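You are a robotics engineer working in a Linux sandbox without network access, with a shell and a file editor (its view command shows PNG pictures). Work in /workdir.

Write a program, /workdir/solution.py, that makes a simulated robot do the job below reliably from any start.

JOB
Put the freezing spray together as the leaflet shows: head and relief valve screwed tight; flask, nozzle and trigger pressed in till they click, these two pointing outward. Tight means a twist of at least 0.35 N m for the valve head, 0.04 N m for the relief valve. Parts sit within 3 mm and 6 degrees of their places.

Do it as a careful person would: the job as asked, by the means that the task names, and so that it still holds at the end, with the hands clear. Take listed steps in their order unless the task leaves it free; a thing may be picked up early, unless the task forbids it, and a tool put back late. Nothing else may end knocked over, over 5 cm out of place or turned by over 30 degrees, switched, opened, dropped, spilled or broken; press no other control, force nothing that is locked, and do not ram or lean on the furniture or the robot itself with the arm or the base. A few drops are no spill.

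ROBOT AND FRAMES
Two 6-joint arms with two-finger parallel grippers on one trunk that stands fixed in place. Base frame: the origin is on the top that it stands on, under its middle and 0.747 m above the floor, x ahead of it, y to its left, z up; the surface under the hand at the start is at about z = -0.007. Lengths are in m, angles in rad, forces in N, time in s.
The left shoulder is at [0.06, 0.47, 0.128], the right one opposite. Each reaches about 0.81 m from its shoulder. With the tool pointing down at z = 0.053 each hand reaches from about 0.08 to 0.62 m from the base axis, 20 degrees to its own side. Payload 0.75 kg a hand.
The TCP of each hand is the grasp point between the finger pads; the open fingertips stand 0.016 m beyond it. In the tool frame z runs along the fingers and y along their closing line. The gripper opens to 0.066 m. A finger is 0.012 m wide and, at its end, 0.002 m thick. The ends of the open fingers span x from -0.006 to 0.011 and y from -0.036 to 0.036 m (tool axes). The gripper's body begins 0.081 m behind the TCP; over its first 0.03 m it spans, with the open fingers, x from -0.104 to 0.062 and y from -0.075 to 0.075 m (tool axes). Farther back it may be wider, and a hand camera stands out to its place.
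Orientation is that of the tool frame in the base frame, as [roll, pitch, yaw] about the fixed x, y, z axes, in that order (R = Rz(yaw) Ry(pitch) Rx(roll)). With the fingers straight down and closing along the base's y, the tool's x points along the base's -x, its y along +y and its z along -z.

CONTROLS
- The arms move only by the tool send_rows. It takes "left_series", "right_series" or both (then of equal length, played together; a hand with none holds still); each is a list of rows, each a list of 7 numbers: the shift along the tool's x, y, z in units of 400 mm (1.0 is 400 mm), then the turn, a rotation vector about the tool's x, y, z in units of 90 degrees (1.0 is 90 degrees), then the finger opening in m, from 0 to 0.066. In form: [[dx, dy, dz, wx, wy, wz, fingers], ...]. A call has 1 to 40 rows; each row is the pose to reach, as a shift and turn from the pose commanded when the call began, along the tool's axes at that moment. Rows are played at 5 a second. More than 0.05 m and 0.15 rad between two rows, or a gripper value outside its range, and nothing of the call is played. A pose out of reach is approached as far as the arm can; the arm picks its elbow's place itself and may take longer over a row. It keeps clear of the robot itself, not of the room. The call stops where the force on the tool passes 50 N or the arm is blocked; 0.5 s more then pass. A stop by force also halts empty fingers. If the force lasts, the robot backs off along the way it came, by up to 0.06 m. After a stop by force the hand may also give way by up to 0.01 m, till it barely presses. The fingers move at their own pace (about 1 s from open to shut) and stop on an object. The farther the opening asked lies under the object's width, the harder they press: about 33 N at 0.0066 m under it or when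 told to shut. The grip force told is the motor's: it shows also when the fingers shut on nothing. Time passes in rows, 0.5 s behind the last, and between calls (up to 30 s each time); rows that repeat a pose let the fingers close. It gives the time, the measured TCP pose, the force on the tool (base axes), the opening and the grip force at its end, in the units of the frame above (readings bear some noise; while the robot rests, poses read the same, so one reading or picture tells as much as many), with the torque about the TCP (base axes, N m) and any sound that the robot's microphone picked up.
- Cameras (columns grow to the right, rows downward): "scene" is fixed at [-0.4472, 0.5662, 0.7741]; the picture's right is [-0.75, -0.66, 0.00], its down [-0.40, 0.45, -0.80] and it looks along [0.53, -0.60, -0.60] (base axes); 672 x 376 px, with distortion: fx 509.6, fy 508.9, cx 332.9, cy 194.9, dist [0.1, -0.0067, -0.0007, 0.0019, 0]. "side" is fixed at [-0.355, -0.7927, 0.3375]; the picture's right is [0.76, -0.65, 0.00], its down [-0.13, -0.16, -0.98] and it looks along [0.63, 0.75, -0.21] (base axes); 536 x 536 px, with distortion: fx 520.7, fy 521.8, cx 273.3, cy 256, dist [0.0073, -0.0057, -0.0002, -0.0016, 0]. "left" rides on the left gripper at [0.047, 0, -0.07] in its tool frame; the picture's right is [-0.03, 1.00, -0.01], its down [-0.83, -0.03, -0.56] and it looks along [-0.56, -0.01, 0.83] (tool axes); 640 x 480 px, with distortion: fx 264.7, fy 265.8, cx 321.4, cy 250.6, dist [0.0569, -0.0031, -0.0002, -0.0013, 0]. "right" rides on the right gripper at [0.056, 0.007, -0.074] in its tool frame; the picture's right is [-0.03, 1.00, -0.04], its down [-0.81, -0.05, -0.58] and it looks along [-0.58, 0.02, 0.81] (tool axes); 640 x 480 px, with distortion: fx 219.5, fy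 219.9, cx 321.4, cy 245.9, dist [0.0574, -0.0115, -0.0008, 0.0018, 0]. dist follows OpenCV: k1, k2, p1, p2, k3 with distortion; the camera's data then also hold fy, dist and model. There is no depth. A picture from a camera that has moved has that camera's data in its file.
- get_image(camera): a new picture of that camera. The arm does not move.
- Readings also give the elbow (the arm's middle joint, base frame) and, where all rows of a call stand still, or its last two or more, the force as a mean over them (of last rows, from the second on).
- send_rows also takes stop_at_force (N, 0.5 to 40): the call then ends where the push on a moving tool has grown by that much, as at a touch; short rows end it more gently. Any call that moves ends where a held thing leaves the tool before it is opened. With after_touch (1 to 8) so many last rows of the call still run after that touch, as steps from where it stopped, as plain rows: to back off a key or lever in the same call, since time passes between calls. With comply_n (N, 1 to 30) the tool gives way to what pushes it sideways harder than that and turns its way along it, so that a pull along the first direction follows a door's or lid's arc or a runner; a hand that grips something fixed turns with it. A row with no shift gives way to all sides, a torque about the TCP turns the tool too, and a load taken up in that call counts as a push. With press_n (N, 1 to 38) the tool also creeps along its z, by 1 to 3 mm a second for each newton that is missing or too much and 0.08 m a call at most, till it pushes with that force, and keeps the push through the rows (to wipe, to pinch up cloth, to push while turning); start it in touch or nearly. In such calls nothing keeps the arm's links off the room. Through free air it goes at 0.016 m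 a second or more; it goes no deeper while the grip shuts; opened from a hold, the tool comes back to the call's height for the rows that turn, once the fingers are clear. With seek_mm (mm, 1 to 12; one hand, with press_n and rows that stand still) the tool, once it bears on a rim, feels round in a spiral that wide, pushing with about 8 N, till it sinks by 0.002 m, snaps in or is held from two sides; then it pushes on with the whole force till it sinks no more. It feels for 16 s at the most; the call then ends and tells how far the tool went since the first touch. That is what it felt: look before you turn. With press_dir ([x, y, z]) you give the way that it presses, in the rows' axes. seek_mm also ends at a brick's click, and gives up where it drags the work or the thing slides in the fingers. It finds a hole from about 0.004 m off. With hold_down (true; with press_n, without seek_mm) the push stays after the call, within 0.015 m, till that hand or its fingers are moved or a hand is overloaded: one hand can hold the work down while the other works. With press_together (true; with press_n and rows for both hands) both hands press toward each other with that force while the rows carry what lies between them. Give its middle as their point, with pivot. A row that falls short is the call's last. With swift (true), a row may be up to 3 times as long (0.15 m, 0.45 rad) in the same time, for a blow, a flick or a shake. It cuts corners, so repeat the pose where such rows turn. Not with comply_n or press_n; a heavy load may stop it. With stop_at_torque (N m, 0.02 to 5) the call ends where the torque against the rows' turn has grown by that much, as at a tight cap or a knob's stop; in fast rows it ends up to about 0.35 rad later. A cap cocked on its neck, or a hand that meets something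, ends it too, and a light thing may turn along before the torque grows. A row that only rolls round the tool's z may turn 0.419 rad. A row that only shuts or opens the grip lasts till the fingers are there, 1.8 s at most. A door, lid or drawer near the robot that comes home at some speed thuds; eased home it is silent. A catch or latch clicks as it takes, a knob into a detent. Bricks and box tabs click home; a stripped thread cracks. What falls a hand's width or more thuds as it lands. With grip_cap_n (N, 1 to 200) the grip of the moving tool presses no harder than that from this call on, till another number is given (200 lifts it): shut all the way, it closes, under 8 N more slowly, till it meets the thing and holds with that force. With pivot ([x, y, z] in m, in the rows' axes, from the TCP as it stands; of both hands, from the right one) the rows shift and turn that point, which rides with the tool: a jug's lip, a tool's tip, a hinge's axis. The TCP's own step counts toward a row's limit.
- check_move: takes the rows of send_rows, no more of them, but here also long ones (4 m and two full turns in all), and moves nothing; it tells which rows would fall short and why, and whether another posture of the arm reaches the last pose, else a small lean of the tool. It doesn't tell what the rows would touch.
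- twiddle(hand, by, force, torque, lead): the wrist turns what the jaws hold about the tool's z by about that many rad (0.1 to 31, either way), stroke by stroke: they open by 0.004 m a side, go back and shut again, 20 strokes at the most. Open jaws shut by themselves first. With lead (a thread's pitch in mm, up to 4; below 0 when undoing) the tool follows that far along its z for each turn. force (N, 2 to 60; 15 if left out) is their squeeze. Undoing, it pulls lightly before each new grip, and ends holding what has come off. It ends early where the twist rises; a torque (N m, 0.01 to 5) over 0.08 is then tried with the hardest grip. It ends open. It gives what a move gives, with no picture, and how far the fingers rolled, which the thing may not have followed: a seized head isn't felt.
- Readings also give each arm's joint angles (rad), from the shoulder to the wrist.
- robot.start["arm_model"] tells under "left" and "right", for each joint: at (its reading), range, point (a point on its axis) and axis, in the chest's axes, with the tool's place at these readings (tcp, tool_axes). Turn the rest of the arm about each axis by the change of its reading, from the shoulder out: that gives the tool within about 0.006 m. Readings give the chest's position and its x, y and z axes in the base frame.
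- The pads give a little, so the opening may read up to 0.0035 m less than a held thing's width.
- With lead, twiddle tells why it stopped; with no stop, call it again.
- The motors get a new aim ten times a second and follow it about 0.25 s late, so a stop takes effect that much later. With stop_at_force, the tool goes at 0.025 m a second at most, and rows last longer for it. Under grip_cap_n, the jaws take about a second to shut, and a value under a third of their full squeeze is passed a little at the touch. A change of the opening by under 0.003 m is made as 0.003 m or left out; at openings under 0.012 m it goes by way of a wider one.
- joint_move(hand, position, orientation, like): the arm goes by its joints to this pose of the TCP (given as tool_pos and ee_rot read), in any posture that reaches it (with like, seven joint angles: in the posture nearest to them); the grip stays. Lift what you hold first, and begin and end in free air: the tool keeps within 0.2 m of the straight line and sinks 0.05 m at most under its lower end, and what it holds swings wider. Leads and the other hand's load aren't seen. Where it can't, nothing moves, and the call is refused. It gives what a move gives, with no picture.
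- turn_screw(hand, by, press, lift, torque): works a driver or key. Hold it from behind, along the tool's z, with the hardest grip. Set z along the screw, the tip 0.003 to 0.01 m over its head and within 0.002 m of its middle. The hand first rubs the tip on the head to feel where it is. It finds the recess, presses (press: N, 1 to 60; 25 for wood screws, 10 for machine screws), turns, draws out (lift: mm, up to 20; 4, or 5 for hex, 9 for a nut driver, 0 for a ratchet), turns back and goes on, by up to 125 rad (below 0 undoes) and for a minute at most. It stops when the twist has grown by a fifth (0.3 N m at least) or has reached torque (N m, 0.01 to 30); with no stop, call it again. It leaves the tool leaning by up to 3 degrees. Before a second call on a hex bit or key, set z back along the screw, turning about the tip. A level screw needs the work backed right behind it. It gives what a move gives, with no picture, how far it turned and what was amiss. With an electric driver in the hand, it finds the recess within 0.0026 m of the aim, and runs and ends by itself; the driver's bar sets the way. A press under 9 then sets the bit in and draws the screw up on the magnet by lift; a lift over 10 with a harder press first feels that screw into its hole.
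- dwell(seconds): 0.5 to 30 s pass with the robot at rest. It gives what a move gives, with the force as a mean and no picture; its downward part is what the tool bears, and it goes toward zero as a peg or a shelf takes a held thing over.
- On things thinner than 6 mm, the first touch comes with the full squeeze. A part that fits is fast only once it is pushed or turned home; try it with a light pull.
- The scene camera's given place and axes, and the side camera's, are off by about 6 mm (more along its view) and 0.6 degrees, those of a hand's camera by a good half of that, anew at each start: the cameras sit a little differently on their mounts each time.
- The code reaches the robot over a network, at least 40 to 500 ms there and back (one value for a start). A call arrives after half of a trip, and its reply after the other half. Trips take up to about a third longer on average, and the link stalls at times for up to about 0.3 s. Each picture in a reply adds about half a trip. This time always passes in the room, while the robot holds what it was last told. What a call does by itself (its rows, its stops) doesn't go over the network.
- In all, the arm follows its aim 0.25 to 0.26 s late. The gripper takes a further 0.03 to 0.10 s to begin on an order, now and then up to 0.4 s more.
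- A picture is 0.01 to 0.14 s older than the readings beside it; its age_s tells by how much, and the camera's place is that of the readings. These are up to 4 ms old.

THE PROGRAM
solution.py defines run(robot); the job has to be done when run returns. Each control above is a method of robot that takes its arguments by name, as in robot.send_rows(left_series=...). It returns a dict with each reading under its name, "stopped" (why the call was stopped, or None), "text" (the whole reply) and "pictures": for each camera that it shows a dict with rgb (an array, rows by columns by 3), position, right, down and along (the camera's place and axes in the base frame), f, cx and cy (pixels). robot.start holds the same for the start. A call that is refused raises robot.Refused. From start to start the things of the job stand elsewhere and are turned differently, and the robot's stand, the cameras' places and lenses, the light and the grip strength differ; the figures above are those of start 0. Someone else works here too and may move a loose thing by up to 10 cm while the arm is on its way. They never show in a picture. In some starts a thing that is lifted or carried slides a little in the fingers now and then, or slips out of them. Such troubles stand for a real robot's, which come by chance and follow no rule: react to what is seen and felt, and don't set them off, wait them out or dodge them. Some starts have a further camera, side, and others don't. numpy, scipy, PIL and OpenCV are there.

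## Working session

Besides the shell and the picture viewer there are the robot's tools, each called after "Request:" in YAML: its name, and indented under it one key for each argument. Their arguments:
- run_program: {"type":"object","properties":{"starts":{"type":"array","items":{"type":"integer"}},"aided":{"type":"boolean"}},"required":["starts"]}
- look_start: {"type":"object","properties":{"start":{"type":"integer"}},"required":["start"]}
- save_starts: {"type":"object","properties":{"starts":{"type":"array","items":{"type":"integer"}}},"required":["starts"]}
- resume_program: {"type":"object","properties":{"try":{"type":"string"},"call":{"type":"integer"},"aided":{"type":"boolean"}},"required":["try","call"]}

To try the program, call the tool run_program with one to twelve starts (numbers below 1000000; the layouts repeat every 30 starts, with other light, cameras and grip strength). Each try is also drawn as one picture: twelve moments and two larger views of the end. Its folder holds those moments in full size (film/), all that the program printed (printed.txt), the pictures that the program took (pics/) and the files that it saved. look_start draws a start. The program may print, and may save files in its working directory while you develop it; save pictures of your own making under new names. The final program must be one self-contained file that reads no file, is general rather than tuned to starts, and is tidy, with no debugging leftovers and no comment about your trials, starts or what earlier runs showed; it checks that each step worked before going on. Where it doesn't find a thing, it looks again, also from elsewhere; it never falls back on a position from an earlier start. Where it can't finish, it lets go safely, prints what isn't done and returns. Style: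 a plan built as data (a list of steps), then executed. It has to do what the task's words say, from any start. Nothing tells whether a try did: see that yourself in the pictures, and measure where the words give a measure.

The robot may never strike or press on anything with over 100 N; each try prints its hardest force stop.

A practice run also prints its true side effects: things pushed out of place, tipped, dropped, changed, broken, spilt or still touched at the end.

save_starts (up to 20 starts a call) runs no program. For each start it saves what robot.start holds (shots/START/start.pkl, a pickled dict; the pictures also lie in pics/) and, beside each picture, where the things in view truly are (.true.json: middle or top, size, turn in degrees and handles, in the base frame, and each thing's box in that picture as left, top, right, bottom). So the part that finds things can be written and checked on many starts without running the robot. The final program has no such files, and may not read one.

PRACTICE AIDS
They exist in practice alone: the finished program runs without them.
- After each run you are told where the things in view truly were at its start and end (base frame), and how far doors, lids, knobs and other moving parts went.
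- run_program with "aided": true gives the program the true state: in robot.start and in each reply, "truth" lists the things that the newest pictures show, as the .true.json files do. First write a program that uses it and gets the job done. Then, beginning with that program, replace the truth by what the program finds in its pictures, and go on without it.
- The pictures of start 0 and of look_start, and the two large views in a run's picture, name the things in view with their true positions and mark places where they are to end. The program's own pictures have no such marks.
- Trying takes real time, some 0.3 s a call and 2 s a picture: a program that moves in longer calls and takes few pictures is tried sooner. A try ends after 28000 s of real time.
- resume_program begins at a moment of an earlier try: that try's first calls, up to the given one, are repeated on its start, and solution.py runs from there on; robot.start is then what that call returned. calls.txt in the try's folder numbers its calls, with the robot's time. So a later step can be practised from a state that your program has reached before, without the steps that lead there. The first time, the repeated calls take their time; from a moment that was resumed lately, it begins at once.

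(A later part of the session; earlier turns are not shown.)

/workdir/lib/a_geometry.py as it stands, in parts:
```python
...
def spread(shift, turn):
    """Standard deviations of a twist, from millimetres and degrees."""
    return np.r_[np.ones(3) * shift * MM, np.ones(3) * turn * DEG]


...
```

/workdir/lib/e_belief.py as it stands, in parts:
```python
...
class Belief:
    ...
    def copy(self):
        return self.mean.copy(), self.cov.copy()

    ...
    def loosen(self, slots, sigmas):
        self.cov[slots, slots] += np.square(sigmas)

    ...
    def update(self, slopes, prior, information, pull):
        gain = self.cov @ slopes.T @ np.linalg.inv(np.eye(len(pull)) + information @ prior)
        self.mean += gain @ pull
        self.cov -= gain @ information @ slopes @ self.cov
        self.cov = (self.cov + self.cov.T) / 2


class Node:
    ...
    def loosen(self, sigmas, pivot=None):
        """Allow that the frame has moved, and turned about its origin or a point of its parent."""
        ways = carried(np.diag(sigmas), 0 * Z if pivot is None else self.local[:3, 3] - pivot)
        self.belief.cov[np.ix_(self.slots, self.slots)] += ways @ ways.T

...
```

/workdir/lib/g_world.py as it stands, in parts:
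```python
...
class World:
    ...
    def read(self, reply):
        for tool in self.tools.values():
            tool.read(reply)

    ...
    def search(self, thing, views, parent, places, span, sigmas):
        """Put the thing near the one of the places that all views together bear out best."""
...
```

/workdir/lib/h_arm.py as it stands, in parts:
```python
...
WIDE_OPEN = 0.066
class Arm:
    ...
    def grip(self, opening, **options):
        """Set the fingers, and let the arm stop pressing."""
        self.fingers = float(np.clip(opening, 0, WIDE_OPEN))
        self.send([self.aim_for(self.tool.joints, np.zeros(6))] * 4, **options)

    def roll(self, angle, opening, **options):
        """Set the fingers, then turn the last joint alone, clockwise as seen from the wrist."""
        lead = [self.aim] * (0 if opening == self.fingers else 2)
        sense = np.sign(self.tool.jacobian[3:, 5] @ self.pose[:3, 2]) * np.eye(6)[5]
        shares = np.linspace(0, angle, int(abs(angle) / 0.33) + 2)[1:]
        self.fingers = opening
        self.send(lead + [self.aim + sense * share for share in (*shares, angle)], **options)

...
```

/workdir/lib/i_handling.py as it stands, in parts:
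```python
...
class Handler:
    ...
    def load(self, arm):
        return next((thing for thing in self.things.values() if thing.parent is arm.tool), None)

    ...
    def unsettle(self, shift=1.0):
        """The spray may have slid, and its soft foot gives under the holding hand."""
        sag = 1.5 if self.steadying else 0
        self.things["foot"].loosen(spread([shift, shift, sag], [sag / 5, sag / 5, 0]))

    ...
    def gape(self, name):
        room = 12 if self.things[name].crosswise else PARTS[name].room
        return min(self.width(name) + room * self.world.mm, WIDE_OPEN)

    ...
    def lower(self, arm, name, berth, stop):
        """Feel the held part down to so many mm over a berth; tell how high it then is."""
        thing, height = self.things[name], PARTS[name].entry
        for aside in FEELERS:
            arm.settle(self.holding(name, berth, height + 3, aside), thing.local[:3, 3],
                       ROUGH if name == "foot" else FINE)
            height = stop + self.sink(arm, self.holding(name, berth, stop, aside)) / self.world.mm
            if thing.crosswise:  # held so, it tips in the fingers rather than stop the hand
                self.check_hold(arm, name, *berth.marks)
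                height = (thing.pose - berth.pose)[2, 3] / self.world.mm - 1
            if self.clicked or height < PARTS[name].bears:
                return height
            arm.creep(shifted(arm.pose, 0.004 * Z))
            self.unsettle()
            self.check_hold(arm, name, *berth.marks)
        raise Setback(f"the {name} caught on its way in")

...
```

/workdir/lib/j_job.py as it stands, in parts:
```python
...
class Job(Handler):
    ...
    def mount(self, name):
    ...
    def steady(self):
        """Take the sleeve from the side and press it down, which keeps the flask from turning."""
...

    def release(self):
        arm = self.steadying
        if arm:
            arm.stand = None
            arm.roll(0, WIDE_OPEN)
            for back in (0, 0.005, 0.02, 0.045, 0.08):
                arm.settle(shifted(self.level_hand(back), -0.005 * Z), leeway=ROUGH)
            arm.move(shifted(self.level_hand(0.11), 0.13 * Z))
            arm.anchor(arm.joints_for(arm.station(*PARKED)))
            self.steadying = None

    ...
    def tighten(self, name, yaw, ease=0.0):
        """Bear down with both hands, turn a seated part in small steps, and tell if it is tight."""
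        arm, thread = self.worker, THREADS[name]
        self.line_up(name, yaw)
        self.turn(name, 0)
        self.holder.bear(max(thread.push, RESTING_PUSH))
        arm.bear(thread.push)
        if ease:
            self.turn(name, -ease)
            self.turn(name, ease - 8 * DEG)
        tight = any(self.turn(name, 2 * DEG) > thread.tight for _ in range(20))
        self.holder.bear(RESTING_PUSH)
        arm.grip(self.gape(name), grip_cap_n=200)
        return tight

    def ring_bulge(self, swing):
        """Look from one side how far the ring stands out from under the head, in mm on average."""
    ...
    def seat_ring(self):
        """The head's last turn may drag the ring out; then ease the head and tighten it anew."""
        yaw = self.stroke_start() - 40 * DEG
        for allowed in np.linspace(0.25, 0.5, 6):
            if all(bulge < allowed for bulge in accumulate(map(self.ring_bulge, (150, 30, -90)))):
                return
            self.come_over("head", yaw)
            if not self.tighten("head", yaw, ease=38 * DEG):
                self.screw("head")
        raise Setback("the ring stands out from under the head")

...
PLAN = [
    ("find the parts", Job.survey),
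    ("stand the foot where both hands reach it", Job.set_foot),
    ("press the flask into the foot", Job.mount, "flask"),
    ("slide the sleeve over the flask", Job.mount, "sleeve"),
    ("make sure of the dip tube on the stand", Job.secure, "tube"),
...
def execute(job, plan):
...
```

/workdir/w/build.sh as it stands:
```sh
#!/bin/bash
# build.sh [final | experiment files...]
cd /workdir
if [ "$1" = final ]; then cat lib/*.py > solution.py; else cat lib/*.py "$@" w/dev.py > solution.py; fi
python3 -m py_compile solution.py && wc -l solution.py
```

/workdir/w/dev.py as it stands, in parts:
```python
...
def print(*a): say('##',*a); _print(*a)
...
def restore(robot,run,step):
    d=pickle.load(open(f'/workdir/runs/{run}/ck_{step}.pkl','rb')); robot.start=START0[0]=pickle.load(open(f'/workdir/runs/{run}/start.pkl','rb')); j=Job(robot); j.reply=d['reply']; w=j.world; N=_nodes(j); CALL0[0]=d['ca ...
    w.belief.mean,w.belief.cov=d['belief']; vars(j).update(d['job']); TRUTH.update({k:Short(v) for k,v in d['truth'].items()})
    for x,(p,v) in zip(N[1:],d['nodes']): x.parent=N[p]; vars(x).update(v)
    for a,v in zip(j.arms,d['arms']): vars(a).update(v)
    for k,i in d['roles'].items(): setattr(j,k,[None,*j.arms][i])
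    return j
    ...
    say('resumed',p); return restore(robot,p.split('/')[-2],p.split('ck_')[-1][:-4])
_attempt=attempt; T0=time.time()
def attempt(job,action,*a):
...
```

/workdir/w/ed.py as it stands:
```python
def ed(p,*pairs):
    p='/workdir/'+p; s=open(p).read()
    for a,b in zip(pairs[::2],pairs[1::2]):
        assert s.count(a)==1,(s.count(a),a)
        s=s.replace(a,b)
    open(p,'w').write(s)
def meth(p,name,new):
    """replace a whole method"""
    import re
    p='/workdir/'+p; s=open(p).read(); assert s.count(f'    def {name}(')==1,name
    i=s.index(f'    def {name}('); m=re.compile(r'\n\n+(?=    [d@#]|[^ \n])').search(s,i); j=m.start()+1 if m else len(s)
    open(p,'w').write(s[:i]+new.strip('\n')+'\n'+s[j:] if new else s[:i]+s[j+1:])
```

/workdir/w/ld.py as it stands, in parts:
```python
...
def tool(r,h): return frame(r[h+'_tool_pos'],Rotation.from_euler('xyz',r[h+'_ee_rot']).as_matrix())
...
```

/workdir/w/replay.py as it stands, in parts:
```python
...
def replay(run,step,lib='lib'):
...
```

```bash
cd /workdir && export OMP_NUM_THREADS=1 OPENBLAS_NUM_THREADS=1; cat > w/hz.py <<'E'
# holder height / force and foot & flask yaw at each push of the holder
import pickle,sys,re,numpy as np
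for run in sys.argv[1:]:
    L=pickle.load(open(f'/workdir/runs/{run}/log.pkl','rb')); t=open(f'/workdir/runs/{run}/log.txt').read(); m=re.search(r'screw head call (\d+)',t)
    if not m: continue
    n=int(m[1]); r=[x for x in L[:n+1] if 'left_ee_rot' in x][-1]
    h='left' if r['left_tool_pos'][2]<r['right_tool_pos'][2] else 'right'; T={}; o=[]
    for i,x in enumerate(L):
        T.update({k['name']:k for k in x.get('truth',[])})
        if i>=n-2 and h+'_series' in x['kw']: o.append(f"{i}:z{x[h+'_tool_pos'][2]*1000:.0f}F{x[h+'_ft_force'][2]:.0f}")
    print(run[-3:],'table',T['spray parts stand']['foot_top_z'][0],*o[:22])
E
python w/hz.py 085_start187 085_start191 085_start196 085_start197 085_start201 085_start202 085_start205 085_start207; sed -n 658,1344p runs/085_start187/log.txt | grep "^turn\|^bulge" | cut -c1-140 | awk 'NR<=70'
```

```text
187 table -0.003 320:z77F5 321:z77F-1 322:z72F4 391:z67F15 398:z72F13 416:z67F16 426:z68F10 447:z60F10 459:z56F8 474:z55F19 485:z56F14 504:z56F16 528:z56F13 662:z56F13 684:z56F7 707:z56F15 729:z56F12 742:z56F16 764:z56F10 786:z56F14 808:z56F9 813:z56F11
191 table -0.001 330:z75F-1 331:z75F1 332:z73F11 418:z72F11 426:z72F12 445:z71F7 455:z72F10 471:z71F8 481:z72F11 498:z73F8 508:z74F9 524:z71F10 534:z72F11 550:z70F9 560:z71F13 645:z71F7 728:z71F7 803:z71F9 868:z71F8 883:z68F4 884:z71F-3 885:z71F-3
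196 table 0.0 356:z76F-7 357:z76F1 358:z72F11 426:z71F17 432:z72F12 450:z69F11 463:z73F5 485:z69F9 492:z70F13 506:z69F12 516:z68F11 533:z69F11 543:z74F16 643:z69F5 727:z69F6 816:z68F11 959:z68F6 962:z68F7 978:z73F4 988:z71F2 1110:z73F8 1142:z70F12
197 table -0.006 376:z86F-4 377:z86F-0 378:z83F8 449:z81F12 463:z79F11 477:z74F10 494:z72F12 510:z69F17 520:z64F14 643:z59F17 650:z59F16 664:z60F7 680:z60F9 702:z59F14 737:z59F13 743:z59F11 749:z59F11 755:z59F11 781:z60F16 782:z83F-15 783:z84F-13 784:z83F-8
201 table -0.003 368:z68F-2 369:z68F0 370:z65F11 472:z59F13 484:z58F16 507:z47F11 519:z50F6 541:z46F22 553:z46F21 569:z46F20 588:z46F14 607:z46F19 616:z46F13 721:z46F14 736:z46F15 746:z47F9 750:z47F11 771:z47F6 806:z47F12 812:z47F12 818:z47F11 824:z47F13
202 table -0.007 406:z70F0 407:z70F-0 408:z68F9 475:z65F11 483:z66F8 500:z63F11 509:z64F6 527:z60F11 538:z61F8 553:z58F9 565:z57F12 589:z54F8 601:z54F13 614:z53F11 626:z54F12 641:z51F11 654:z50F13 656:z50F6 778:z51F10 781:z50F10 795:z52F7 804:z49F1
205 table -0.008 374:z73F-8 375:z72F-2 376:z70F10 432:z66F12 441:z64F13 460:z62F17 470:z61F12 485:z60F10 495:z62F11 508:z60F11 518:z60F13 548:z60F9 648:z62F-0 651:z63F7 664:z64F2 676:z63F1 770:z61F16 774:z60F11 778:z62F1 779:z69F-14 780:z67F-9 781:z68F-13
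207 table -0.001 310:z79F-12 311:z79F-1 312:z78F7 392:z77F10 396:z75F11 412:z74F7 422:z77F6 436:z74F5 454:z74F12 469:z72F8 478:z75F13 502:z71F8 512:z75F12 530:z71F9 540:z71F9 566:z71F7 576:z75F10 578:z73F4 601:z72F8 613:z72F11 634:z70F8 644:z74F12
bulge 0.01 (3.4, -25, 179.0)
bulge 0.00 (3.4, -25, 180.0)
bulge 2.33 (3.4, -25, 180.0)
turn head 0: -4 hold 6 head[ 0.   0.  -0.3]y-180t0 <foot [0.251, 0.001, 0.007] y-144.0 t0 z[-0.006, 0.019]>
turn head -38: -13 hold 16 head[ 0.   0.  -0.3]y-143t0 <foot [0.25, 0.001, 0.008] y-144.0 t0 z[-0.004, 0.02]>
turn head 30: 27 hold 16 head[ 0.   0.  -0.3]y-169t0 <foot [0.251, 0.001, 0.008] y-146.0 t0 z[-0.004, 0.02]>
turn head 2: 28 hold 15 head[ 0.   0.  -0.3]y-171t0 <foot [0.251, 0.001, 0.009] y-146.0 t0 z[-0.004, 0.021]>
turn head 2: 37 hold 16 head[ 0.   0.  -0.3]y-172t0 <foot [0.251, 0.001, 0.009] y-146.0 t0 z[-0.004, 0.021]>
turn head 2: 29 hold 15 head[ 0.   0.  -0.3]y-174t0 <foot [0.251, 0.001, 0.009] y-146.0 t0 z[-0.004, 0.021]>
turn head 2: 32 hold 15 head[ 0.   0.  -0.3]y-176t0 <foot [0.251, 0.001, 0.009] y-146.0 t0 z[-0.004, 0.021]>
turn head 2: 30 hold 15 head[ 0.   0.  -0.3]y-177t0 <foot [0.251, 0.001, 0.009] y-147.0 t0 z[-0.004, 0.021]>
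turn head 2: 65 hold 16 head[ 0.   0.  -0.3]y-178t0 <foot [0.251, 0.001, 0.009] y-147.0 t0 z[-0.004, 0.021]>
bulge 0.74 (3.2, -70, 181.0)
turn head 0: 1 hold 5 head[ 0.   0.  -1.3]y-178t0 <foot [0.251, 0.0, 0.007] y-147.0 t0 z[-0.005, 0.019]>
turn head -38: -16 hold 16 head[ 0.   0.  -0.3]y-142t0 <foot [0.25, 0.001, 0.009] y-147.0 t0 z[-0.004, 0.021]>
turn head 30: 29 hold 15 head[ 0.6 -0.8 -0.3]y-170t0 <foot [0.25, 0.001, 0.009] y-147.0 t0 z[-0.004, 0.021]>
turn head 2: 21 hold 14 head[ 0.   0.  -0.3]y-171t0 <foot [0.25, 0.0, 0.008] y-148.0 t0 z[-0.005, 0.02]>
turn head 2: 31 hold 16 head[ 0.   0.  -0.3]y-173t0 <foot [0.25, 0.0, 0.009] y-148.0 t0 z[-0.004, 0.021]>
turn head 2: 29 hold 14 head[ 0.   0.  -0.3]y-175t0 <foot [0.25, 0.0, 0.009] y-148.0 t0 z[-0.004, 0.021]>
turn head 2: 33 hold 14 head[ 0.   0.  -0.3]y-177t0 <foot [0.25, 0.0, 0.009] y-148.0 t0 z[-0.004, 0.021]>
turn head 2: 38 hold 13 head[ 0.   0.  -0.3]y-179t0 <foot [0.25, 0.0, 0.009] y-148.0 t0 z[-0.004, 0.021]>
turn head 2: 43 hold 14 head[ 0.   0.  -0.3]y-178t0 <foot [0.25, 0.0, 0.008] y-150.0 t0 z[-0.004, 0.02]>
turn head 2: 48 hold 14 head[ 0.   0.  -0.3]y-179t0 <foot [0.25, 0.0, 0.008] y-151.0 t0 z[-0.004, 0.021]>
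turn head 2: 61 hold 12 head[ 0.   0.  -0.3]y-178t0 <foot [0.25, 0.0, 0.009] y-152.0 t0 z[-0.004, 0.021]>
bulge 0.84 (3.0, -73, 183.0)
turn head 0: 0 hold 6 head[ 0.   0.  -0.3]y-177t0 <foot [0.25, 0.0, 0.007] y-152.0 t0 z[-0.005, 0.02]>
turn head -38: -11 hold 17 head[ 0.   0.  -0.3]y-140t0 <foot [0.25, -0.001, 0.007] y-152.0 t0 z[-0.005, 0.019]>
turn head 30: 29 hold 19 head[ 0.   0.  -1.3]y-169t0 <foot [0.25, -0.001, 0.008] y-152.0 t0 z[-0.004, 0.02]>
turn head 2: 24 hold 18 head[ 0.   0.  -0.3]y-170t0 <foot [0.25, -0.001, 0.008] y-153.0 t0 z[-0.005, 0.02]>
turn head 2: 24 hold 18 head[ 0.   0.  -0.3]y-172t0 <foot [0.25, 0.0, 0.008] y-153.0 t0 z[-0.004, 0.02]>
turn head 2: 29 hold 18 head[ 0.   0.  -0.3]y-173t0 <foot [0.25, 0.0, 0.008] y-154.0 t0 z[-0.004, 0.02]>
turn head 2: 32 hold 18 head[ 0.   0.  -0.3]y-175t0 <foot [0.25, 0.0, 0.008] y-154.0 t0 z[-0.004, 0.021]>
turn head 2: 30 hold 17 head[ 0.   0.  -1.3]y-176t0 <foot [0.25, 0.0, 0.008] y-155.0 t0 z[-0.004, 0.02]>
turn head 2: 38 hold 18 head[ 0.   0.  -0.3]y-178t0 <foot [0.25, 0.0, 0.009] y-155.0 t0 z[-0.004, 0.021]>
turn head 2: 67 hold 16 head[ 0.   0.  -0.3]y-178t0 <foot [0.25, 0.0, 0.009] y-155.0 t0 z[-0.004, 0.021]>
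bulge 1.51 (3.4, -60, 182.0)
turn head 0: -1 hold 12 head[ 0.   0.  -0.3]y-178t0 <foot [0.25, 0.0, 0.009] y-156.0 t0 z[-0.004, 0.021]>
turn head -38: -15 hold 17 head[ 0.   0.  -0.3]y-141t0 <foot [0.25, 0.0, 0.009] y-156.0 t0 z[-0.004, 0.021]>
turn head 30: 22 hold 17 head[ 0.   0.  -0.3]y-163t0 <foot [0.25, 0.0, 0.009] y-162.0 t0 z[-0.004, 0.021]>
turn head 2: 26 hold 17 head[ 0.   0.  -0.3]y-165t0 <foot [0.25, 0.0, 0.009] y-162.0 t0 z[-0.004, 0.021]>
turn head 2: 25 hold 18 head[ 0.   0.  -0.3]y-166t0 <foot [0.25, 0.0, 0.009] y-163.0 t0 z[-0.004, 0.021]>
turn head 2: 23 hold 17 head[ 0.   0.  -0.3]y-168t0 <foot [0.25, 0.0, 0.009] y-163.0 t0 z[-0.004, 0.021]>
turn head 2: 23 hold 16 head[ 0.   0.  -0.3]y-170t0 <foot [0.25, 0.0, 0.009] y-163.0 t0 z[-0.004, 0.021]>
turn head 2: 31 hold 17 head[ 0.   0.  -0.3]y-172t0 <foot [0.25, 0.0, 0.009] y-163.0 t0 z[-0.004, 0.021]>
turn head 2: 30 hold 16 head[ 0.   0.  -0.3]y-174t0 <foot [0.25, 0.0, 0.009] y-163.0 t0 z[-0.004, 0.021]>
turn head 2: 32 hold 16 head[ 0.   0.  -0.3]y-176t0 <foot [0.25, 0.0, 0.009] y-163.0 t0 z[-0.004, 0.021]>
turn head 2: 35 hold 17 head[ 0.   0.  -0.3]y-178t0 <foot [0.25, 0.0, 0.009] y-163.0 t0 z[-0.004, 0.021]>
turn head 2: 33 hold 17 head[ 0.   0.  -0.3]y-180t0 <foot [0.25, 0.0, 0.009] y-163.0 t0 z[-0.004, 0.021]>
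turn head 2: 39 hold 17 head[ 0.   0.  -0.3]y-179t0 <foot [0.25, 0.0, 0.009] y-165.0 t0 z[-0.004, 0.021]>
turn head 2: 48 hold 16 head[ 0.   0.  -0.3]y-179t0 <foot [0.25, 0.0, 0.009] y-167.0 t0 z[-0.004, 0.021]>
turn head 2: 35 hold 16 head[ 0.   0.  -0.3]y-180t0 <foot [0.25, 0.0, 0.009] y-169.0 t0 z[-0.004, 0.021]>
turn head 2: 34 hold 17 head[ 0.   0.  -0.3]y-180t0 <foot [0.25, 0.0, 0.009] y-171.0 t0 z[-0.004, 0.021]>
turn head 2: 31 hold 17 head[ 0.   0.  -0.3]y-180t0 <foot [0.25, 0.0, 0.009] y-173.0 t0 z[-0.004, 0.021]>
turn head 2: 34 hold 17 head[ 0.   0.  -0.3]y-180t0 <foot [0.25, 0.0, 0.009] y-175.0 t0 z[-0.004, 0.021]>
turn head 2: 29 hold 17 head[ 0.   0.  -0.3]y-180t0 <foot [0.25, 0.0, 0.009] y-177.0 t0 z[-0.004, 0.021]>
turn head 2: 33 hold 16 head[ 0.   0.  -0.3]y-180t0 <foot [0.25, 0.0, 0.009] y-179.0 t0 z[-0.004, 0.021]>
turn head 2: 34 hold 17 head[ 0.   0.  -0.3]y-180t0 <foot [0.25, 0.0, 0.009] y179.0 t0 z[-0.004, 0.021]>
turn head 2: 34 hold 17 head[ 0.   0.  -0.3]y-180t0 <foot [0.25, 0.0, 0.009] y177.0 t0 z[-0.004, 0.021]>
turn head 2: 34 hold 17 head[ 0.   0.  -0.3]y-180t0 <foot [0.25, 0.0, 0.009] y175.0 t0 z[-0.004, 0.021]>
turn head 30: 20 hold 9 head[-1.  -0.2 -0.3]y-180t0 <foot [0.25, -0.001, 0.009] y146.0 t0 z[-0.004, 0.021]>
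turn head 30: 12 hold 11 head[-0.7 -0.7 -0.3]y-179t0 <foot [0.25, -0.001, 0.009] y116.0 t0 z[-0.004, 0.021]>
turn head 30: 13 hold 10 head[ 0.   0.  -0.3]y-179t0 <foot [0.25, -0.001, 0.009] y86.0 t0 z[-0.004, 0.021]>
turn head 30: 19 hold 10 head[ 0.   0.  -0.3]y-179t0 <foot [0.251, -0.001, 0.009] y56.0 t0 z[-0.004, 0.021]>
turn head 30: 16 hold 10 head[ 0.   0.  -0.3]y-180t0 <foot [0.251, -0.001, 0.009] y27.0 t0 z[-0.003, 0.021]>
turn head 30: 14 hold 10 head[ 0.   0.  -0.3]y-179t0 <foot [0.25, -0.001, 0.009] y-4.0 t0 z[-0.004, 0.021]>
turn head 30: 12 hold 10 head[ 0.   0.  -0.3]y-179t0 <foot [0.25, 0.0, 0.009] y-33.0 t0 z[-0.004, 0.021]>
turn head 30: 13 hold 10 head[ 0.   0.  -0.3]y-179t0 <foot [0.25, -0.001, 0.009] y-63.0 t0 z[-0.004, 0.021]>
turn head 30: 15 hold 11 head[ 0.   0.  -0.3]y-179t0 <foot [0.25, -0.001, 0.009] y-93.0 t0 z[-0.004, 0.021]>
turn head 30: 7 hold 10 head[ 0.   0.  -0.3]y-179t0 <foot [0.25, 0.001, 0.009] y-123.0 t0 z[-0.003, 0.021]>
turn head 30: 17 hold 10 head[ 0.   0.  -0.3]y-180t0 <foot [0.249, 0.0, 0.009] y-152.0 t0 z[-0.004, 0.021]>
```

```bash
cd /workdir && export OMP_NUM_THREADS=1 OPENBLAS_NUM_THREADS=1; cat > w/hz2.py <<'E'
import pickle,sys,re,numpy as np
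for run in sys.argv[1:]:
    L=pickle.load(open(f'/workdir/runs/{run}/log.pkl','rb')); t=open(f'/workdir/runs/{run}/log.txt').read(); m=re.search(r'screw head call (\d+)',t)
    n=int(m[1]); r=[x for x in L[:n+1] if 'left_ee_rot' in x][-1]
    h='left' if r['left_tool_pos'][2]<r['right_tool_pos'][2] else 'right'; w='right' if h=='left' else 'left'; o=[]; z0=1
    for i,x in enumerate(L[:n+300]):
        if i>=n-3 and 'time' in x:
            z=x[h+'_tool_pos'][2]
            if abs(z-z0)>.0012 or h+'_series' in x['kw']:
                o.append(f"{i}{'H' if h+'_series' in x['kw'] else 'w'+str(len(x['kw'].get(w+'_series',[])))}:z{z*1000:.0f}F{x[h+'_ft_force'][2]:.0f}o{x[h+'_opening']*1000:.0f}"); z0=z
    print(run[-3:],'g',r[h+'_gripper_force'],*o)
E
python w/hz2.py 085_start187 085_start197 085_start201 085_start202
```

```text
187 g 32.8 320H:z77F5o66 321H:z77F-1o48 322H:z72F4o48 326w2:z70F7o48 343w8:z75F9o48 344w8:z71F5o48 346w2:z74F7o48 348w8:z71F9o48 349w8:z74F7o48 353w8:z72F6o48 391H:z67F15o48 392w3:z65F11o48 393w2:z67F14o48 394w2:z65F11o48 397w2:z70F17o48 398H:z72F13o48 415w4:z67F6o48 416H:z67F16o48 417w3:z62F10o48 418w4:z68F16o48 426H:z68F10o47 427w4:z63F10o47 428w7:z67F8o47 446w4:z64F5o47 447H:z60F10o48 448w3:z63F17o47 450w3:z61F15o47 451w2:z58F14o47 452w2:z60F16o47 457w2:z59F14o47 459H:z56F8o47 460w4:z59F9o47 462w25:z55F5o47 464w10:z58F6o47 469w5:z56F7o47 471w2:z58F8o47 473w4:z56F6o47 474H:z55F19o47 477w3:z57F19o47 478w2:z55F18o47 485H:z56F14o47 504H:z56F16o47 528H:z56F13o47
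197 g 33.1 375H:z88F7o66 376H:z86F-4o66 377H:z86F-0o52 378H:z83F8o52 386w6:z81F8o52 390w8:z83F8o52 449H:z81F12o51 450w3:z78F10o51 452w2:z80F14o51 463H:z79F11o51 477H:z74F10o51 480w3:z76F4o51 482w2:z74F12o51 488w2:z73F7o51 490w2:z72F8o51 491w2:z74F10o51 494H:z72F12o51 499w23:z71F8o51 510H:z69F17o51 511w3:z65F8o51 512w4:z63F8o51 516w2:z62F7o51 520H:z64F14o50 549w2:z61F11o50 566w8:z59F9o50 608w8:z61F8o50 613w5:z59F11o50 643H:z59F17o50 650H:z59F16o50 664H:z60F7o50
201 g 32.9 367H:z67F-8o66 368H:z68F-2o66 369H:z68F0o48 370H:z65F11o48 371w18:z67F8o48 389w8:z65F9o48 392w2:z63F9o48 393w2:z65F8o48 397w8:z63F8o48 398w8:z65F8o48 406w8:z63F8o48 472H:z59F13o47 473w3:z56F10o47 475w2:z54F5o47 476w2:z57F2o47 478w2:z56F9o47 482w2:z57F9o47 484H:z58F16o47 485w4:z54F10o47 497w2:z55F7o47 507H:z47F11o47 510w3:z49F12o47 511w2:z51F15o47 519H:z50F6o47 540w4:z48F6o47 541H:z46F22o47 553H:z46F21o47 569H:z46F20o47 588H:z46F14o47 607H:z46F19o47 616H:z46F13o47
202 g 33.9 405H:z70F9o65 406H:z70F0o65 407H:z70F-0o50 408H:z68F9o51 447w8:z69F8o50 448w8:z68F8o50 475H:z65F11o50 476w3:z64F9o50 478w2:z65F14o50 483H:z66F8o50 500H:z63F11o50 509H:z64F6o50 527H:z60F11o50 538H:z61F8o50 553H:z58F9o50 564w2:z56F8o50 565H:z57F12o50 567w6:z59F10o50 588w4:z57F8o50 589H:z54F8o50 601H:z54F13o50 614H:z53F11o50 624w2:z52F11o50 626H:z54F12o50 631w10:z52F6o50 641H:z51F11o50 643w4:z50F11o50 654H:z50F13o50 655w4:z52F14o50 656H:z50F6o50
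```

```bash
cd /workdir && cat > w/rr.py <<'E'
import glob,re,sys
for p in sorted(sum([glob.glob(f'runs/{a}*/log.txt') for a in sys.argv[1:]],[])):
    t=open(p).read()
    if 'bulge' not in t: continue
    k=re.findall(r'seat_ring call \d+ real \d+ k (\S+)',t)
    o=[];cur=None
    for l in t.split('\n'):
        m=re.match(r'bulge (\S+) \((\S+), (\S+),',l)
        if m:
            if cur is None: cur=[0,0,0,0]; o.append(cur)
            cur[0]+=float(m[1]); cur[1]=m[2]; cur[2]+=1; cur[3]=m[3]
        elif l.startswith('turn head'): cur=None
    print(p.split('/')[1].replace('_start','/'),k[:1],*[f'{c[1]}@{c[3]}' for c in o])
E
python w/rr.py 06 07 08
```

```text
081/160 ['0.970'] 3.9@-164 2.1@168 4.9@160 2.7@-169 1.9@168
081/161 ['0.955'] 3.7@-179 2.9@173 2.1@141
081/164 ['0.971'] 3.4@122 4.7@143 2.2@146 2.4@149 1.2@65
081/166 ['0.942'] 3.4@107 3.0@114 1.3@126 1.3@136
081/173 ['0.931'] 3.4@164 2.3@159
081/176 ['0.952'] 2.4@157 1.8@180
085/187 ['0.929'] 3.4@-25 3.2@-70 3.0@-73 3.4@-60 0.8@99 1.0@-17
085/191 ['0.952'] 1.5@-55 3.3@-72 3.0@-159 3.1@-161 3.2@-160 2.1@174
085/196 ['0.940'] 3.4@153 4.0@138 3.0@131 1.8@176 1.7@179
085/197 ['0.996'] 2.6@-178 1.4@-97 2.5@-116
085/201 ['0.920'] 0.8@-175 3.3@150 4.0@136 3.2@76 1.3@64
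085/202 ['0.972'] 3.1@-85 4.2@-139 3.0@-176 2.5@-157 4.0@136 4.2@123 1.2@107
085/205 ['0.944'] 3.6@107 2.8@71 3.5@31 1.9@54
085/207 ['0.924'] 2.7@49 4.8@53 2.4@35 2.7@25 2.6@42 3.4@33 2.3@-21 2.6@-28 3.6@-57 3.2@-110 1.3@-125 2.2@-6 2.0@29 1.4@23
```

```bash
cd /workdir && cat > /tmp/e1.py <<'E'
import sys; sys.path.insert(0,'w')
from ed import *
ed('lib/j_job.py',
'''    def release(self):
''','''    def renew_hold(self):
        """Take the sleeve anew once the holding hand has slid down it, toward the table."""
        arm = self.holder
        if arm.stand is not None and arm.tool.jacobian[2] @ (arm.stand - arm.tool.joints) > 0.011:
            arm.stand = None
            arm.roll(0, WIDE_OPEN)
        if arm.stand is None:
            self.steady()

    def release(self):
''',
'''        self.unsettle()
        self.things["head"].loosen(spread(0.2, [0, 0, 5]))
''','''        self.renew_hold()
        self.unsettle()
        self.things["head"].loosen(spread(0.2, [0, 0, 5]))
''',
'''        arm.grip(self.gape(name), grip_cap_n=200)
        return tight
''','''        arm.grip(self.gape(name), grip_cap_n=200)
        self.renew_hold()
        return tight
''',
'''np.linspace(0.25, 0.5, 6)''','''np.linspace(0.6, 1.8, 12)''')
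E
python /tmp/e1.py; grep -n "def gripper_shape" -A22 lib/c_shapes.py; grep -n '"sleeve"' lib/c_shapes.py; sed -n 313,329p lib/i_handling.py
```

```text
74:def gripper_shape(opening):
75-    """The hand in its tool frame, at an opening in mm."""
76-    fingers = [Block(colour, [(x, side * (y + opening / 2), z)
77-                              for xs, ys, z in FINGER_SECTIONS[i:i + 2] for x in xs for y in ys])
78-               for side in (-1, 1) for i, colour in enumerate(("black", "rough", "rough"))]
79-    rail = [box("rough", xs, (-75, 75), (-92, -68)) for xs in ((-26, 0), (0, 26))]
80-    housing = [box("rough", (-106, 26), ys, (-138, -98)) for ys in ((-24, 0), (0, 24))]
81-    camera = box("rough", (66, 70), (-15, 15), (-90, -60))
82-    return Shape(*fingers, *rail, *housing, camera)
25:    "sleeve": Shape(
59:SIDE_HOLDS = {"flask": ((0, 0, 80), Z, 47.8), "sleeve": ((0, 0, 55), Z, 55.3),
            if not self.review(arm, name):
                self.lose(name)
            grasp = self.grasp(arm, name)
            if norm(twist_between(planned, thing.pose @ grasp) / spread(12, 20)) < 1:
                break
        arm.fingers = self.gape(name)
        arm.move(shifted(thing.pose @ grasp, 0.034 * Z), step=0.02)
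        if self.look(arm, name)[name] < 0:
            self.lose(name)
        arm.settle(shifted(thing.pose @ grasp, 0.026 * Z), leeway=FAIR)
        by_touch = thing.crosswise or name == "ring" and abs(apply(grasp, TIPS)[2]) < 0.001
        arm.move(shifted(thing.pose @ grasp, (0.007 if by_touch else 0.003) * Z), step=0.008)
        thing.loosen(spread([1, 1, 0], 0))
        if self.look(arm, name)[name] < -0.1:
            self.lose(name)
        if by_touch:
            self.sink(arm, shifted(thing.pose @ grasp, (0.002 if thing.crosswise else -0.001) * Z))
```

```bash
cd /workdir && for r in 081_start160 081_start161 081_start164 081_start166 081_start173 081_start176 085_start187 085_start191 085_start196 085_start197 085_start201 085_start202 085_start205 085_start207; do python - $r <<'E'
import re,sys
t=open(f'runs/{sys.argv[1]}/log.txt').read(); o=[];cur=None
for l in t.split('\n'):
    m=re.match(r'bulge (\S+) \((\S+), (\S+),',l)
    if m:
        if cur is None: cur=[[],0]; o.append(cur)
        cur[0].append(m[1]); cur[1]=m[2]
    elif l.startswith('turn head'): cur=None
print(*[f"{c[1]}:{'+'.join(c[0])}" for c in o])
E
done | tr ' ' '\n' | sort -n | tr '\n' ' '
```

```text
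0.8:0.00+0.30 0.8:0.00+1.04 1.0:0.13+0.00+0.00 1.2:0.00+0.00+0.11 1.2:0.17+0.00+0.00 1.3:0.00+0.00+0.00 1.3:0.00+0.04+0.00 1.3:0.01+1.15 1.3:0.94 1.4:0.00+0.01+0.22 1.4:0.00+0.55 1.5:0.00+0.00+0.50 1.7:0.45+0.00+0.00 1.8:0.15+0.00+0.00 1.8:0.68 1.9:0.06+0.00+0.00 1.9:0.32+0.00+0.00 2.0:0.96 2.1:0.00+0.00+0.00 2.1:0.04+0.00+0.00 2.1:0.24+0.14 2.2:0.21+0.71 2.2:1.50 2.3:0.00+0.00+0.73 2.3:0.07+0.00+0.00 2.4:0.52 2.4:1.06 2.4:1.51 2.5:0.00+0.29+0.00 2.5:0.00+0.68 2.6:0.00+0.00+1.74 2.6:0.33 2.6:0.53 2.7:0.26+0.00+1.50 2.7:0.99 2.7:1.35 2.8:1.95 2.9:0.00+0.54 3.0:0.25+1.05 3.0:0.63 3.0:0.84 3.0:1.68 3.0:2.47 3.1:0.00+2.22 3.1:0.02+0.95 3.2:0.00+2.72 3.2:0.01+0.90 3.2:0.74 3.2:2.11 3.3:0.00+0.96 3.3:2.46 3.4:0.01+0.00+2.33 3.4:0.40+0.00+2.06 3.4:1.23 3.4:1.51 3.4:2.24 3.4:2.29 3.4:2.61 3.5:0.41 3.6:0.00+1.47 3.6:2.28 3.7:1.66 3.9:0.78 4.0:2.77 4.0:3.06 4.0:3.28 4.2:0.00+2.50 4.2:2.79 4.7:3.41 4.8:1.54 4.9:1.96 
```

```bash
cd /workdir && cat w/replay.py; echo ----; cat w/x6.py; echo ----; grep -n "^==\|^##" runs/085_start197/log.txt | tail -22 | cut -c1-150; ls runs | tail -5; grep -n "^==\|^##" runs/085_start201/log.txt | tail -18 | cut -c1-150
```

```text
# replay(run, step, lib): job restored at a checkpoint with a robot that gives the logged replies
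import glob,pickle,sys,os
def replay(run,step,lib='lib'):
    os.makedirs('/tmp/rp',exist_ok=True); os.chdir('/tmp/rp'); [os.remove(f) for f in glob.glob('*.pkl')]
    G={'__name__':'builtins'}
    for f in sorted(glob.glob(f'/workdir/{lib}/*.py'))+['/workdir/w/dev.py']: exec(compile(open(f).read(),f,'exec'),G)
    d='/workdir/runs/'+run; L=pickle.load(open(d+'/log.pkl','rb')); cv2=G['cv2']
    F={c:sorted(glob.glob(f'{d}/pics/*_{c}.png'),key=lambda f:int(os.path.basename(f).split('_')[0])) for c in('left','right','scene','side')}
    for r in L:
        for c,p in r.get('pictures',{}).items(): p['file']=F[c].pop(0) if F[c] else None
    class R:
        Refused=KeyError; start=L[0]; i=pickle.load(open(f'{d}/ck_{step}.pkl','rb'))['call']
        def __getattr__(s,name):
            def f(**kw):
                s.i+=1; r=L[s.i]; assert r['call']==name,(s.i,name,r['call'])
                return dict(r,pictures={c:dict(p,rgb=cv2.imread(p['file'])[...,::-1]) for c,p in r['pictures'].items()}) if name=='get_image' else r
            return f
    r=R(); return G,G['restore'](G['Spy'](r),run,step),r,L
----

def run(robot):
    now=robot.start; j=restore(robot,'085_start197',17); j.reply=now; j.world.read(now); a=j.worker; a.fingers=0; a.anchor(); aloft=a.station(0.2,0.3,0.3)
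    c=np.array([.125,-.05,.34]); level=frame(c,pointing(bearing(c-a.tool.shoulder)-a.sign*18*DEG,90*DEG))
    q1=a.joints_for(level); q0=a.joints_for(aloft); print((q0/DEG).round(),(q1/DEG).round())
    def go(tag,q):
        try: a.anchor(q); print(tag,'ok',((a.tool.joints-q)/DEG).round(),a.pose[:3,3]*1000); return True
        except Setback as s: print(tag,str(s)[20:])
    for s in (1,.1,.25,.4,.55,.7,.85,1): go(f'share {s}',q0+s*(q1-q0))
    go('back',q0)
    j.release(); go('released',q1); go('back',q0)
----
572:== 11 screw head call 378 real 782 k 0.996
729:== 12 seat_ring call 464 real 1430 k 0.996
839:== 13 drop valve 0 0.3 call 529 real 1958 k 0.997
841:== 14 screw valve call 529 real 1958 k 0.997
1065:== 15 face call 651 real 2672 k 0.996
1119:== 16 drop trigger 0.3 0.7 call 685 real 2837 k 0.997
1148:## dropped trigger 90
1150:== 17 mount trigger call 706 real 2904 k 0.997
1193:## Setback (press the trigger on, pointing outward): a move was refused: it found no way there; nothing moved
1194:== None recover call 736 real 3079 k 0.996
1197:== 17 mount trigger call 738 real 3083 k 0.996
1209:## Setback (press the trigger on, pointing outward): a move was refused: it found no way there; nothing moved
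1210:== None recover call 742 real 3097 k 0.997
1213:== 17 mount trigger call 744 real 3101 k 0.997
1225:## Setback (press the trigger on, pointing outward): a move was refused: it found no way there; nothing moved
1226:== None recover call 748 real 3116 k 0.997
1229:== 17 mount trigger call 750 real 3120 k 0.997
1241:## Setback (press the trigger on, pointing outward): a move was refused: it found no way there; nothing moved
1242:== None recover call 754 real 3134 k 0.997
1245:== None give_up call 756 real 3138 k 0.997
1280:## Not done: press the trigger on, pointing outward; drop; press the nozzle on, pointing outward; check that the valve head is still tight; clear
1281:## 790 calls, 3193 s, cpu 163 s
085_start202
085_start205
085_start207
086_start197
087_start197
1184:== 15 face call 737 real 3450 k 0.920
1212:== 16 drop trigger 0.3 0.7 call 753 real 3511 k 0.920
1243:## dropped trigger 90
1245:== 17 mount trigger call 775 real 3583 k 0.920
1291:## Setback (press the trigger on, pointing outward): a move was refused: it found no way there; nothing moved
1292:== None recover call 805 real 3755 k 0.920
1295:== 17 mount trigger call 807 real 3760 k 0.920
1307:## Setback (press the trigger on, pointing outward): a move was refused: it found no way there; nothing moved
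1308:== None recover call 811 real 3782 k 0.920
1311:== 17 mount trigger call 813 real 3787 k 0.920
1323:## Setback (press the trigger on, pointing outward): a move was refused: it found no way there; nothing moved
1324:== None recover call 817 real 3810 k 0.920
1327:== 17 mount trigger call 819 real 3816 k 0.920
1339:## Setback (press the trigger on, pointing outward): a move was refused: it found no way there; nothing moved
1340:== None recover call 823 real 3838 k 0.920
1343:== None give_up call 825 real 3845 k 0.920
1373:## Not done: press the trigger on, pointing outward; drop; press the nozzle on, pointing outward; check that the valve head is still tight; clear
1374:## 854 calls, 3903 s, cpu 181 s
```

```bash
cd /workdir && export OMP_NUM_THREADS=1 OPENBLAS_NUM_THREADS=1; cat > w/mkck.py <<'E'
# mkck.py run step name call lib : replay attempts of mount(name) up to a call and store a checkpoint there
import sys,shutil; sys.path.insert(0,'/workdir/w')
from replay import *
run,step,name,call,lib=sys.argv[1:]
G,j,r,L=replay(run,int(step),lib)
while r.i<int(call):
    print(G['_attempt'](j,G['Job'].mount,name),r.i); G['_attempt'](j,G['Job'].recover); print(r.i)
print(G['checkpoint'](j,call)); shutil.copy(f'ck_{call}.pkl',f'/workdir/runs/{run}/')
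E
python w/mkck.py 085_start197 17 trigger 750 old/v085
cat > w/x6.py <<'E'

def run(robot):
    execute(restore(robot,'085_start197',750),PLAN[15:])
E
w/build.sh w/x6.py
```

```text
2399 solution.pyTraceback (most recent call last):
  File "/workdir/w/mkck.py", line 7, in <module>
    print(G['_attempt'](j,G['Job'].mount,name),r.i); G['_attempt'](j,G['Job'].recover); print(r.i)
          ~~~~~~~~~~~~~^^^^^^^^^^^^^^^^^^^^^^^
  File "/workdir/old/v085/j_job.py", line 399, in attempt
    action(job, *arguments)
    ~~~~~~^^^^^^^^^^^^^^^^^
  File "/workdir/old/v085/j_job.py", line 101, in mount
    part, arm = PARTS[name], self.fetch(name)
                             ~~~~~~~~~~^^^^^^
  File "/workdir/old/v085/j_job.py", line 95, in fetch
    self.stand_up(self.take(name), name)
    ~~~~~~~~~~~~~^^^^^^^^^^^^^^^^^^^^^^^
  File "/workdir/w/dev.py", line 58, in f
    r=g(*a,**k)
  File "/workdir/old/v085/i_handling.py", line 472, in stand_up
    arm.anchor(arm.joints_for(level))
    ~~~~~~~~~~^^^^^^^^^^^^^^^^^^^^^^^
  File "/workdir/old/v085/h_arm.py", line 105, in anchor
    self.job.call("joint_move", hand=self.side, position=pose[:3, 3].tolist(),
    ~~~~~~~~~~~~~^^^^^^^^^^^^^^^^^^^^^^^^^^^^^^^^^^^^^^^^^^^^^^^^^^^^^^^^^^^^^
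                  orientation=Rotation.from_matrix(pose[:3, :3]).as_euler("xyz").tolist(),
                  ^^^^^^^^^^^^^^^^^^^^^^^^^^^^^^^^^^^^^^^^^^^^^^^^^^^^^^^^^^^^^^^^^^^^^^^^
                  like=np.insert(aim, 2, 0).tolist())
                  ^^^^^^^^^^^^^^^^^^^^^^^^^^^^^^^^^^^
  File "/workdir/old/v085/i_handling.py", line 76, in call
    self.reply = getattr(self.robot, control)(**arguments)
                 ~~~~~~~~~~~~~~~~~~~~~~~~~~~~^^^^^^^^^^^^^
  File "/workdir/w/dev.py", line 34, in f
    r=getattr(s.r,name)(**kw); s.note(r,name,kw)
  File "/workdir/w/replay.py", line 15, in f
    s.i+=1; r=L[s.i]; assert r['call']==name,(s.i,name,r['call'])
                             ^^^^^^^^^^^^^^^
AssertionError: (737, 'joint_move', 'send_rows')
```

```bash
cd /workdir && export OMP_NUM_THREADS=1 OPENBLAS_NUM_THREADS=1; python - <<'E'
import sys; sys.path.insert(0,'w')
from ed import *
ed('w/replay.py',"                s.i+=1; r=L[s.i];","                if name=='joint_move'!=L[s.i+1]['call']: raise KeyError('refused')\n                s.i+=1; r=L[s.i];")
E
python w/mkck.py 085_start197 17 trigger 750 old/v085; sed -n '735,756p' runs/085_start197/calls.txt | cut -c1-100
```

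```text
a move was refused: 'refused' 736
738
a move was refused: 'refused' 742
744
a move was refused: 'refused' 748
750
750
735 1121.8 s send_rows
736 1121.9 s get_image
737 1123.5 s send_rows
738 1125.5 s send_rows
739 1129.0 s send_rows
740 1129.2 s get_image
741 1133.8 s send_rows
742 1134.0 s get_image
743 1135.6 s send_rows
744 1137.5 s send_rows
745 1141.0 s send_rows
746 1141.2 s get_image
747 1145.9 s send_rows
748 1146.1 s get_image
749 1147.7 s send_rows
750 1149.6 s send_rows
751 1153.2 s send_rows
752 1153.4 s get_image
753 1157.9 s send_rows
754 1158.1 s get_image
755 1159.8 s send_rows
756 1161.7 s send_rows
```

Request:
resume_program:
  try: "085_start197"
  call: 750
  aided: true

```text
start 197: the program ran to its end; ended at 1257 s after 67 calls; force stops 0; side effects: none; picture: runs/088_start197/film.png
truly, at the start (base frame, m): spray foot middle [0.164, 0.03, 0.007], turned -88.0 degrees; insulating sleeve middle [0.117, 0.318, 0.031], turned -124.0 degrees; seal ring middle [0.247, -0.117, 0.012]; dip tube middle [0.315, -0.113, 0.057], turned 87.0 degrees; spray flask middle [0.263, 0.197, 0.057], turned -85.0 degrees; valve head middle [0.168, 0.179, 0.018], turned -83.0 degrees; relief valve middle [0.252, -0.185, 0.017], turned -116.0 degrees; spray nozzle middle [0.24, -0.272, 0.042], turned -90.0 degrees; spray trigger middle [0.32, -0.245, 0.037], turned 106.0 degrees; leaflet middle [0.467, 0.094, 0.124], turned -90.0 degrees; spray parts stand middle [0.276, -0.189, 0.046], turned -90.0 degrees
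truly, at the end (base frame, m): spray foot middle [0.121, -0.009, 0.007], turned -23.0 degrees; insulating sleeve middle [0.121, -0.009, 0.057], turned 175.0 degrees; seal ring middle [0.123, -0.009, 0.109]; spray flask middle [0.121, -0.009, 0.065], turned -58.0 degrees; valve head middle [0.121, -0.009, 0.135], turned -168.0 degrees; relief valve middle [0.121, -0.009, 0.163], turned 145.0 degrees; spray nozzle middle [0.241, -0.272, 0.042], turned -86.0 degrees; spray trigger middle [0.412, -0.253, 0.001], turned -21.0 degrees; spray parts stand middle [0.269, -0.186, 0.046], turned -85.0 degrees; leaflet middle [0.36, 0.155, 0.124], turned -120.0 degrees
Setback (press the trigger on, pointing outward): a move was refused: it found no way there; nothing moved
Setback (press the trigger on, pointing outward): a move was refused: it found no way there; nothing moved
Setback (press the trigger on, pointing outward): a move was refused: it found no way there; nothing moved
Setback (press the trigger on, pointing outward): a move was refused: it found no way there; nothing moved
Not done: press the trigger on, pointing outward; press the nozzle on, pointing outward; check that the valve head is still tight; clear the hands and check the spray
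64 calls, 200 s, cpu 5 s
```

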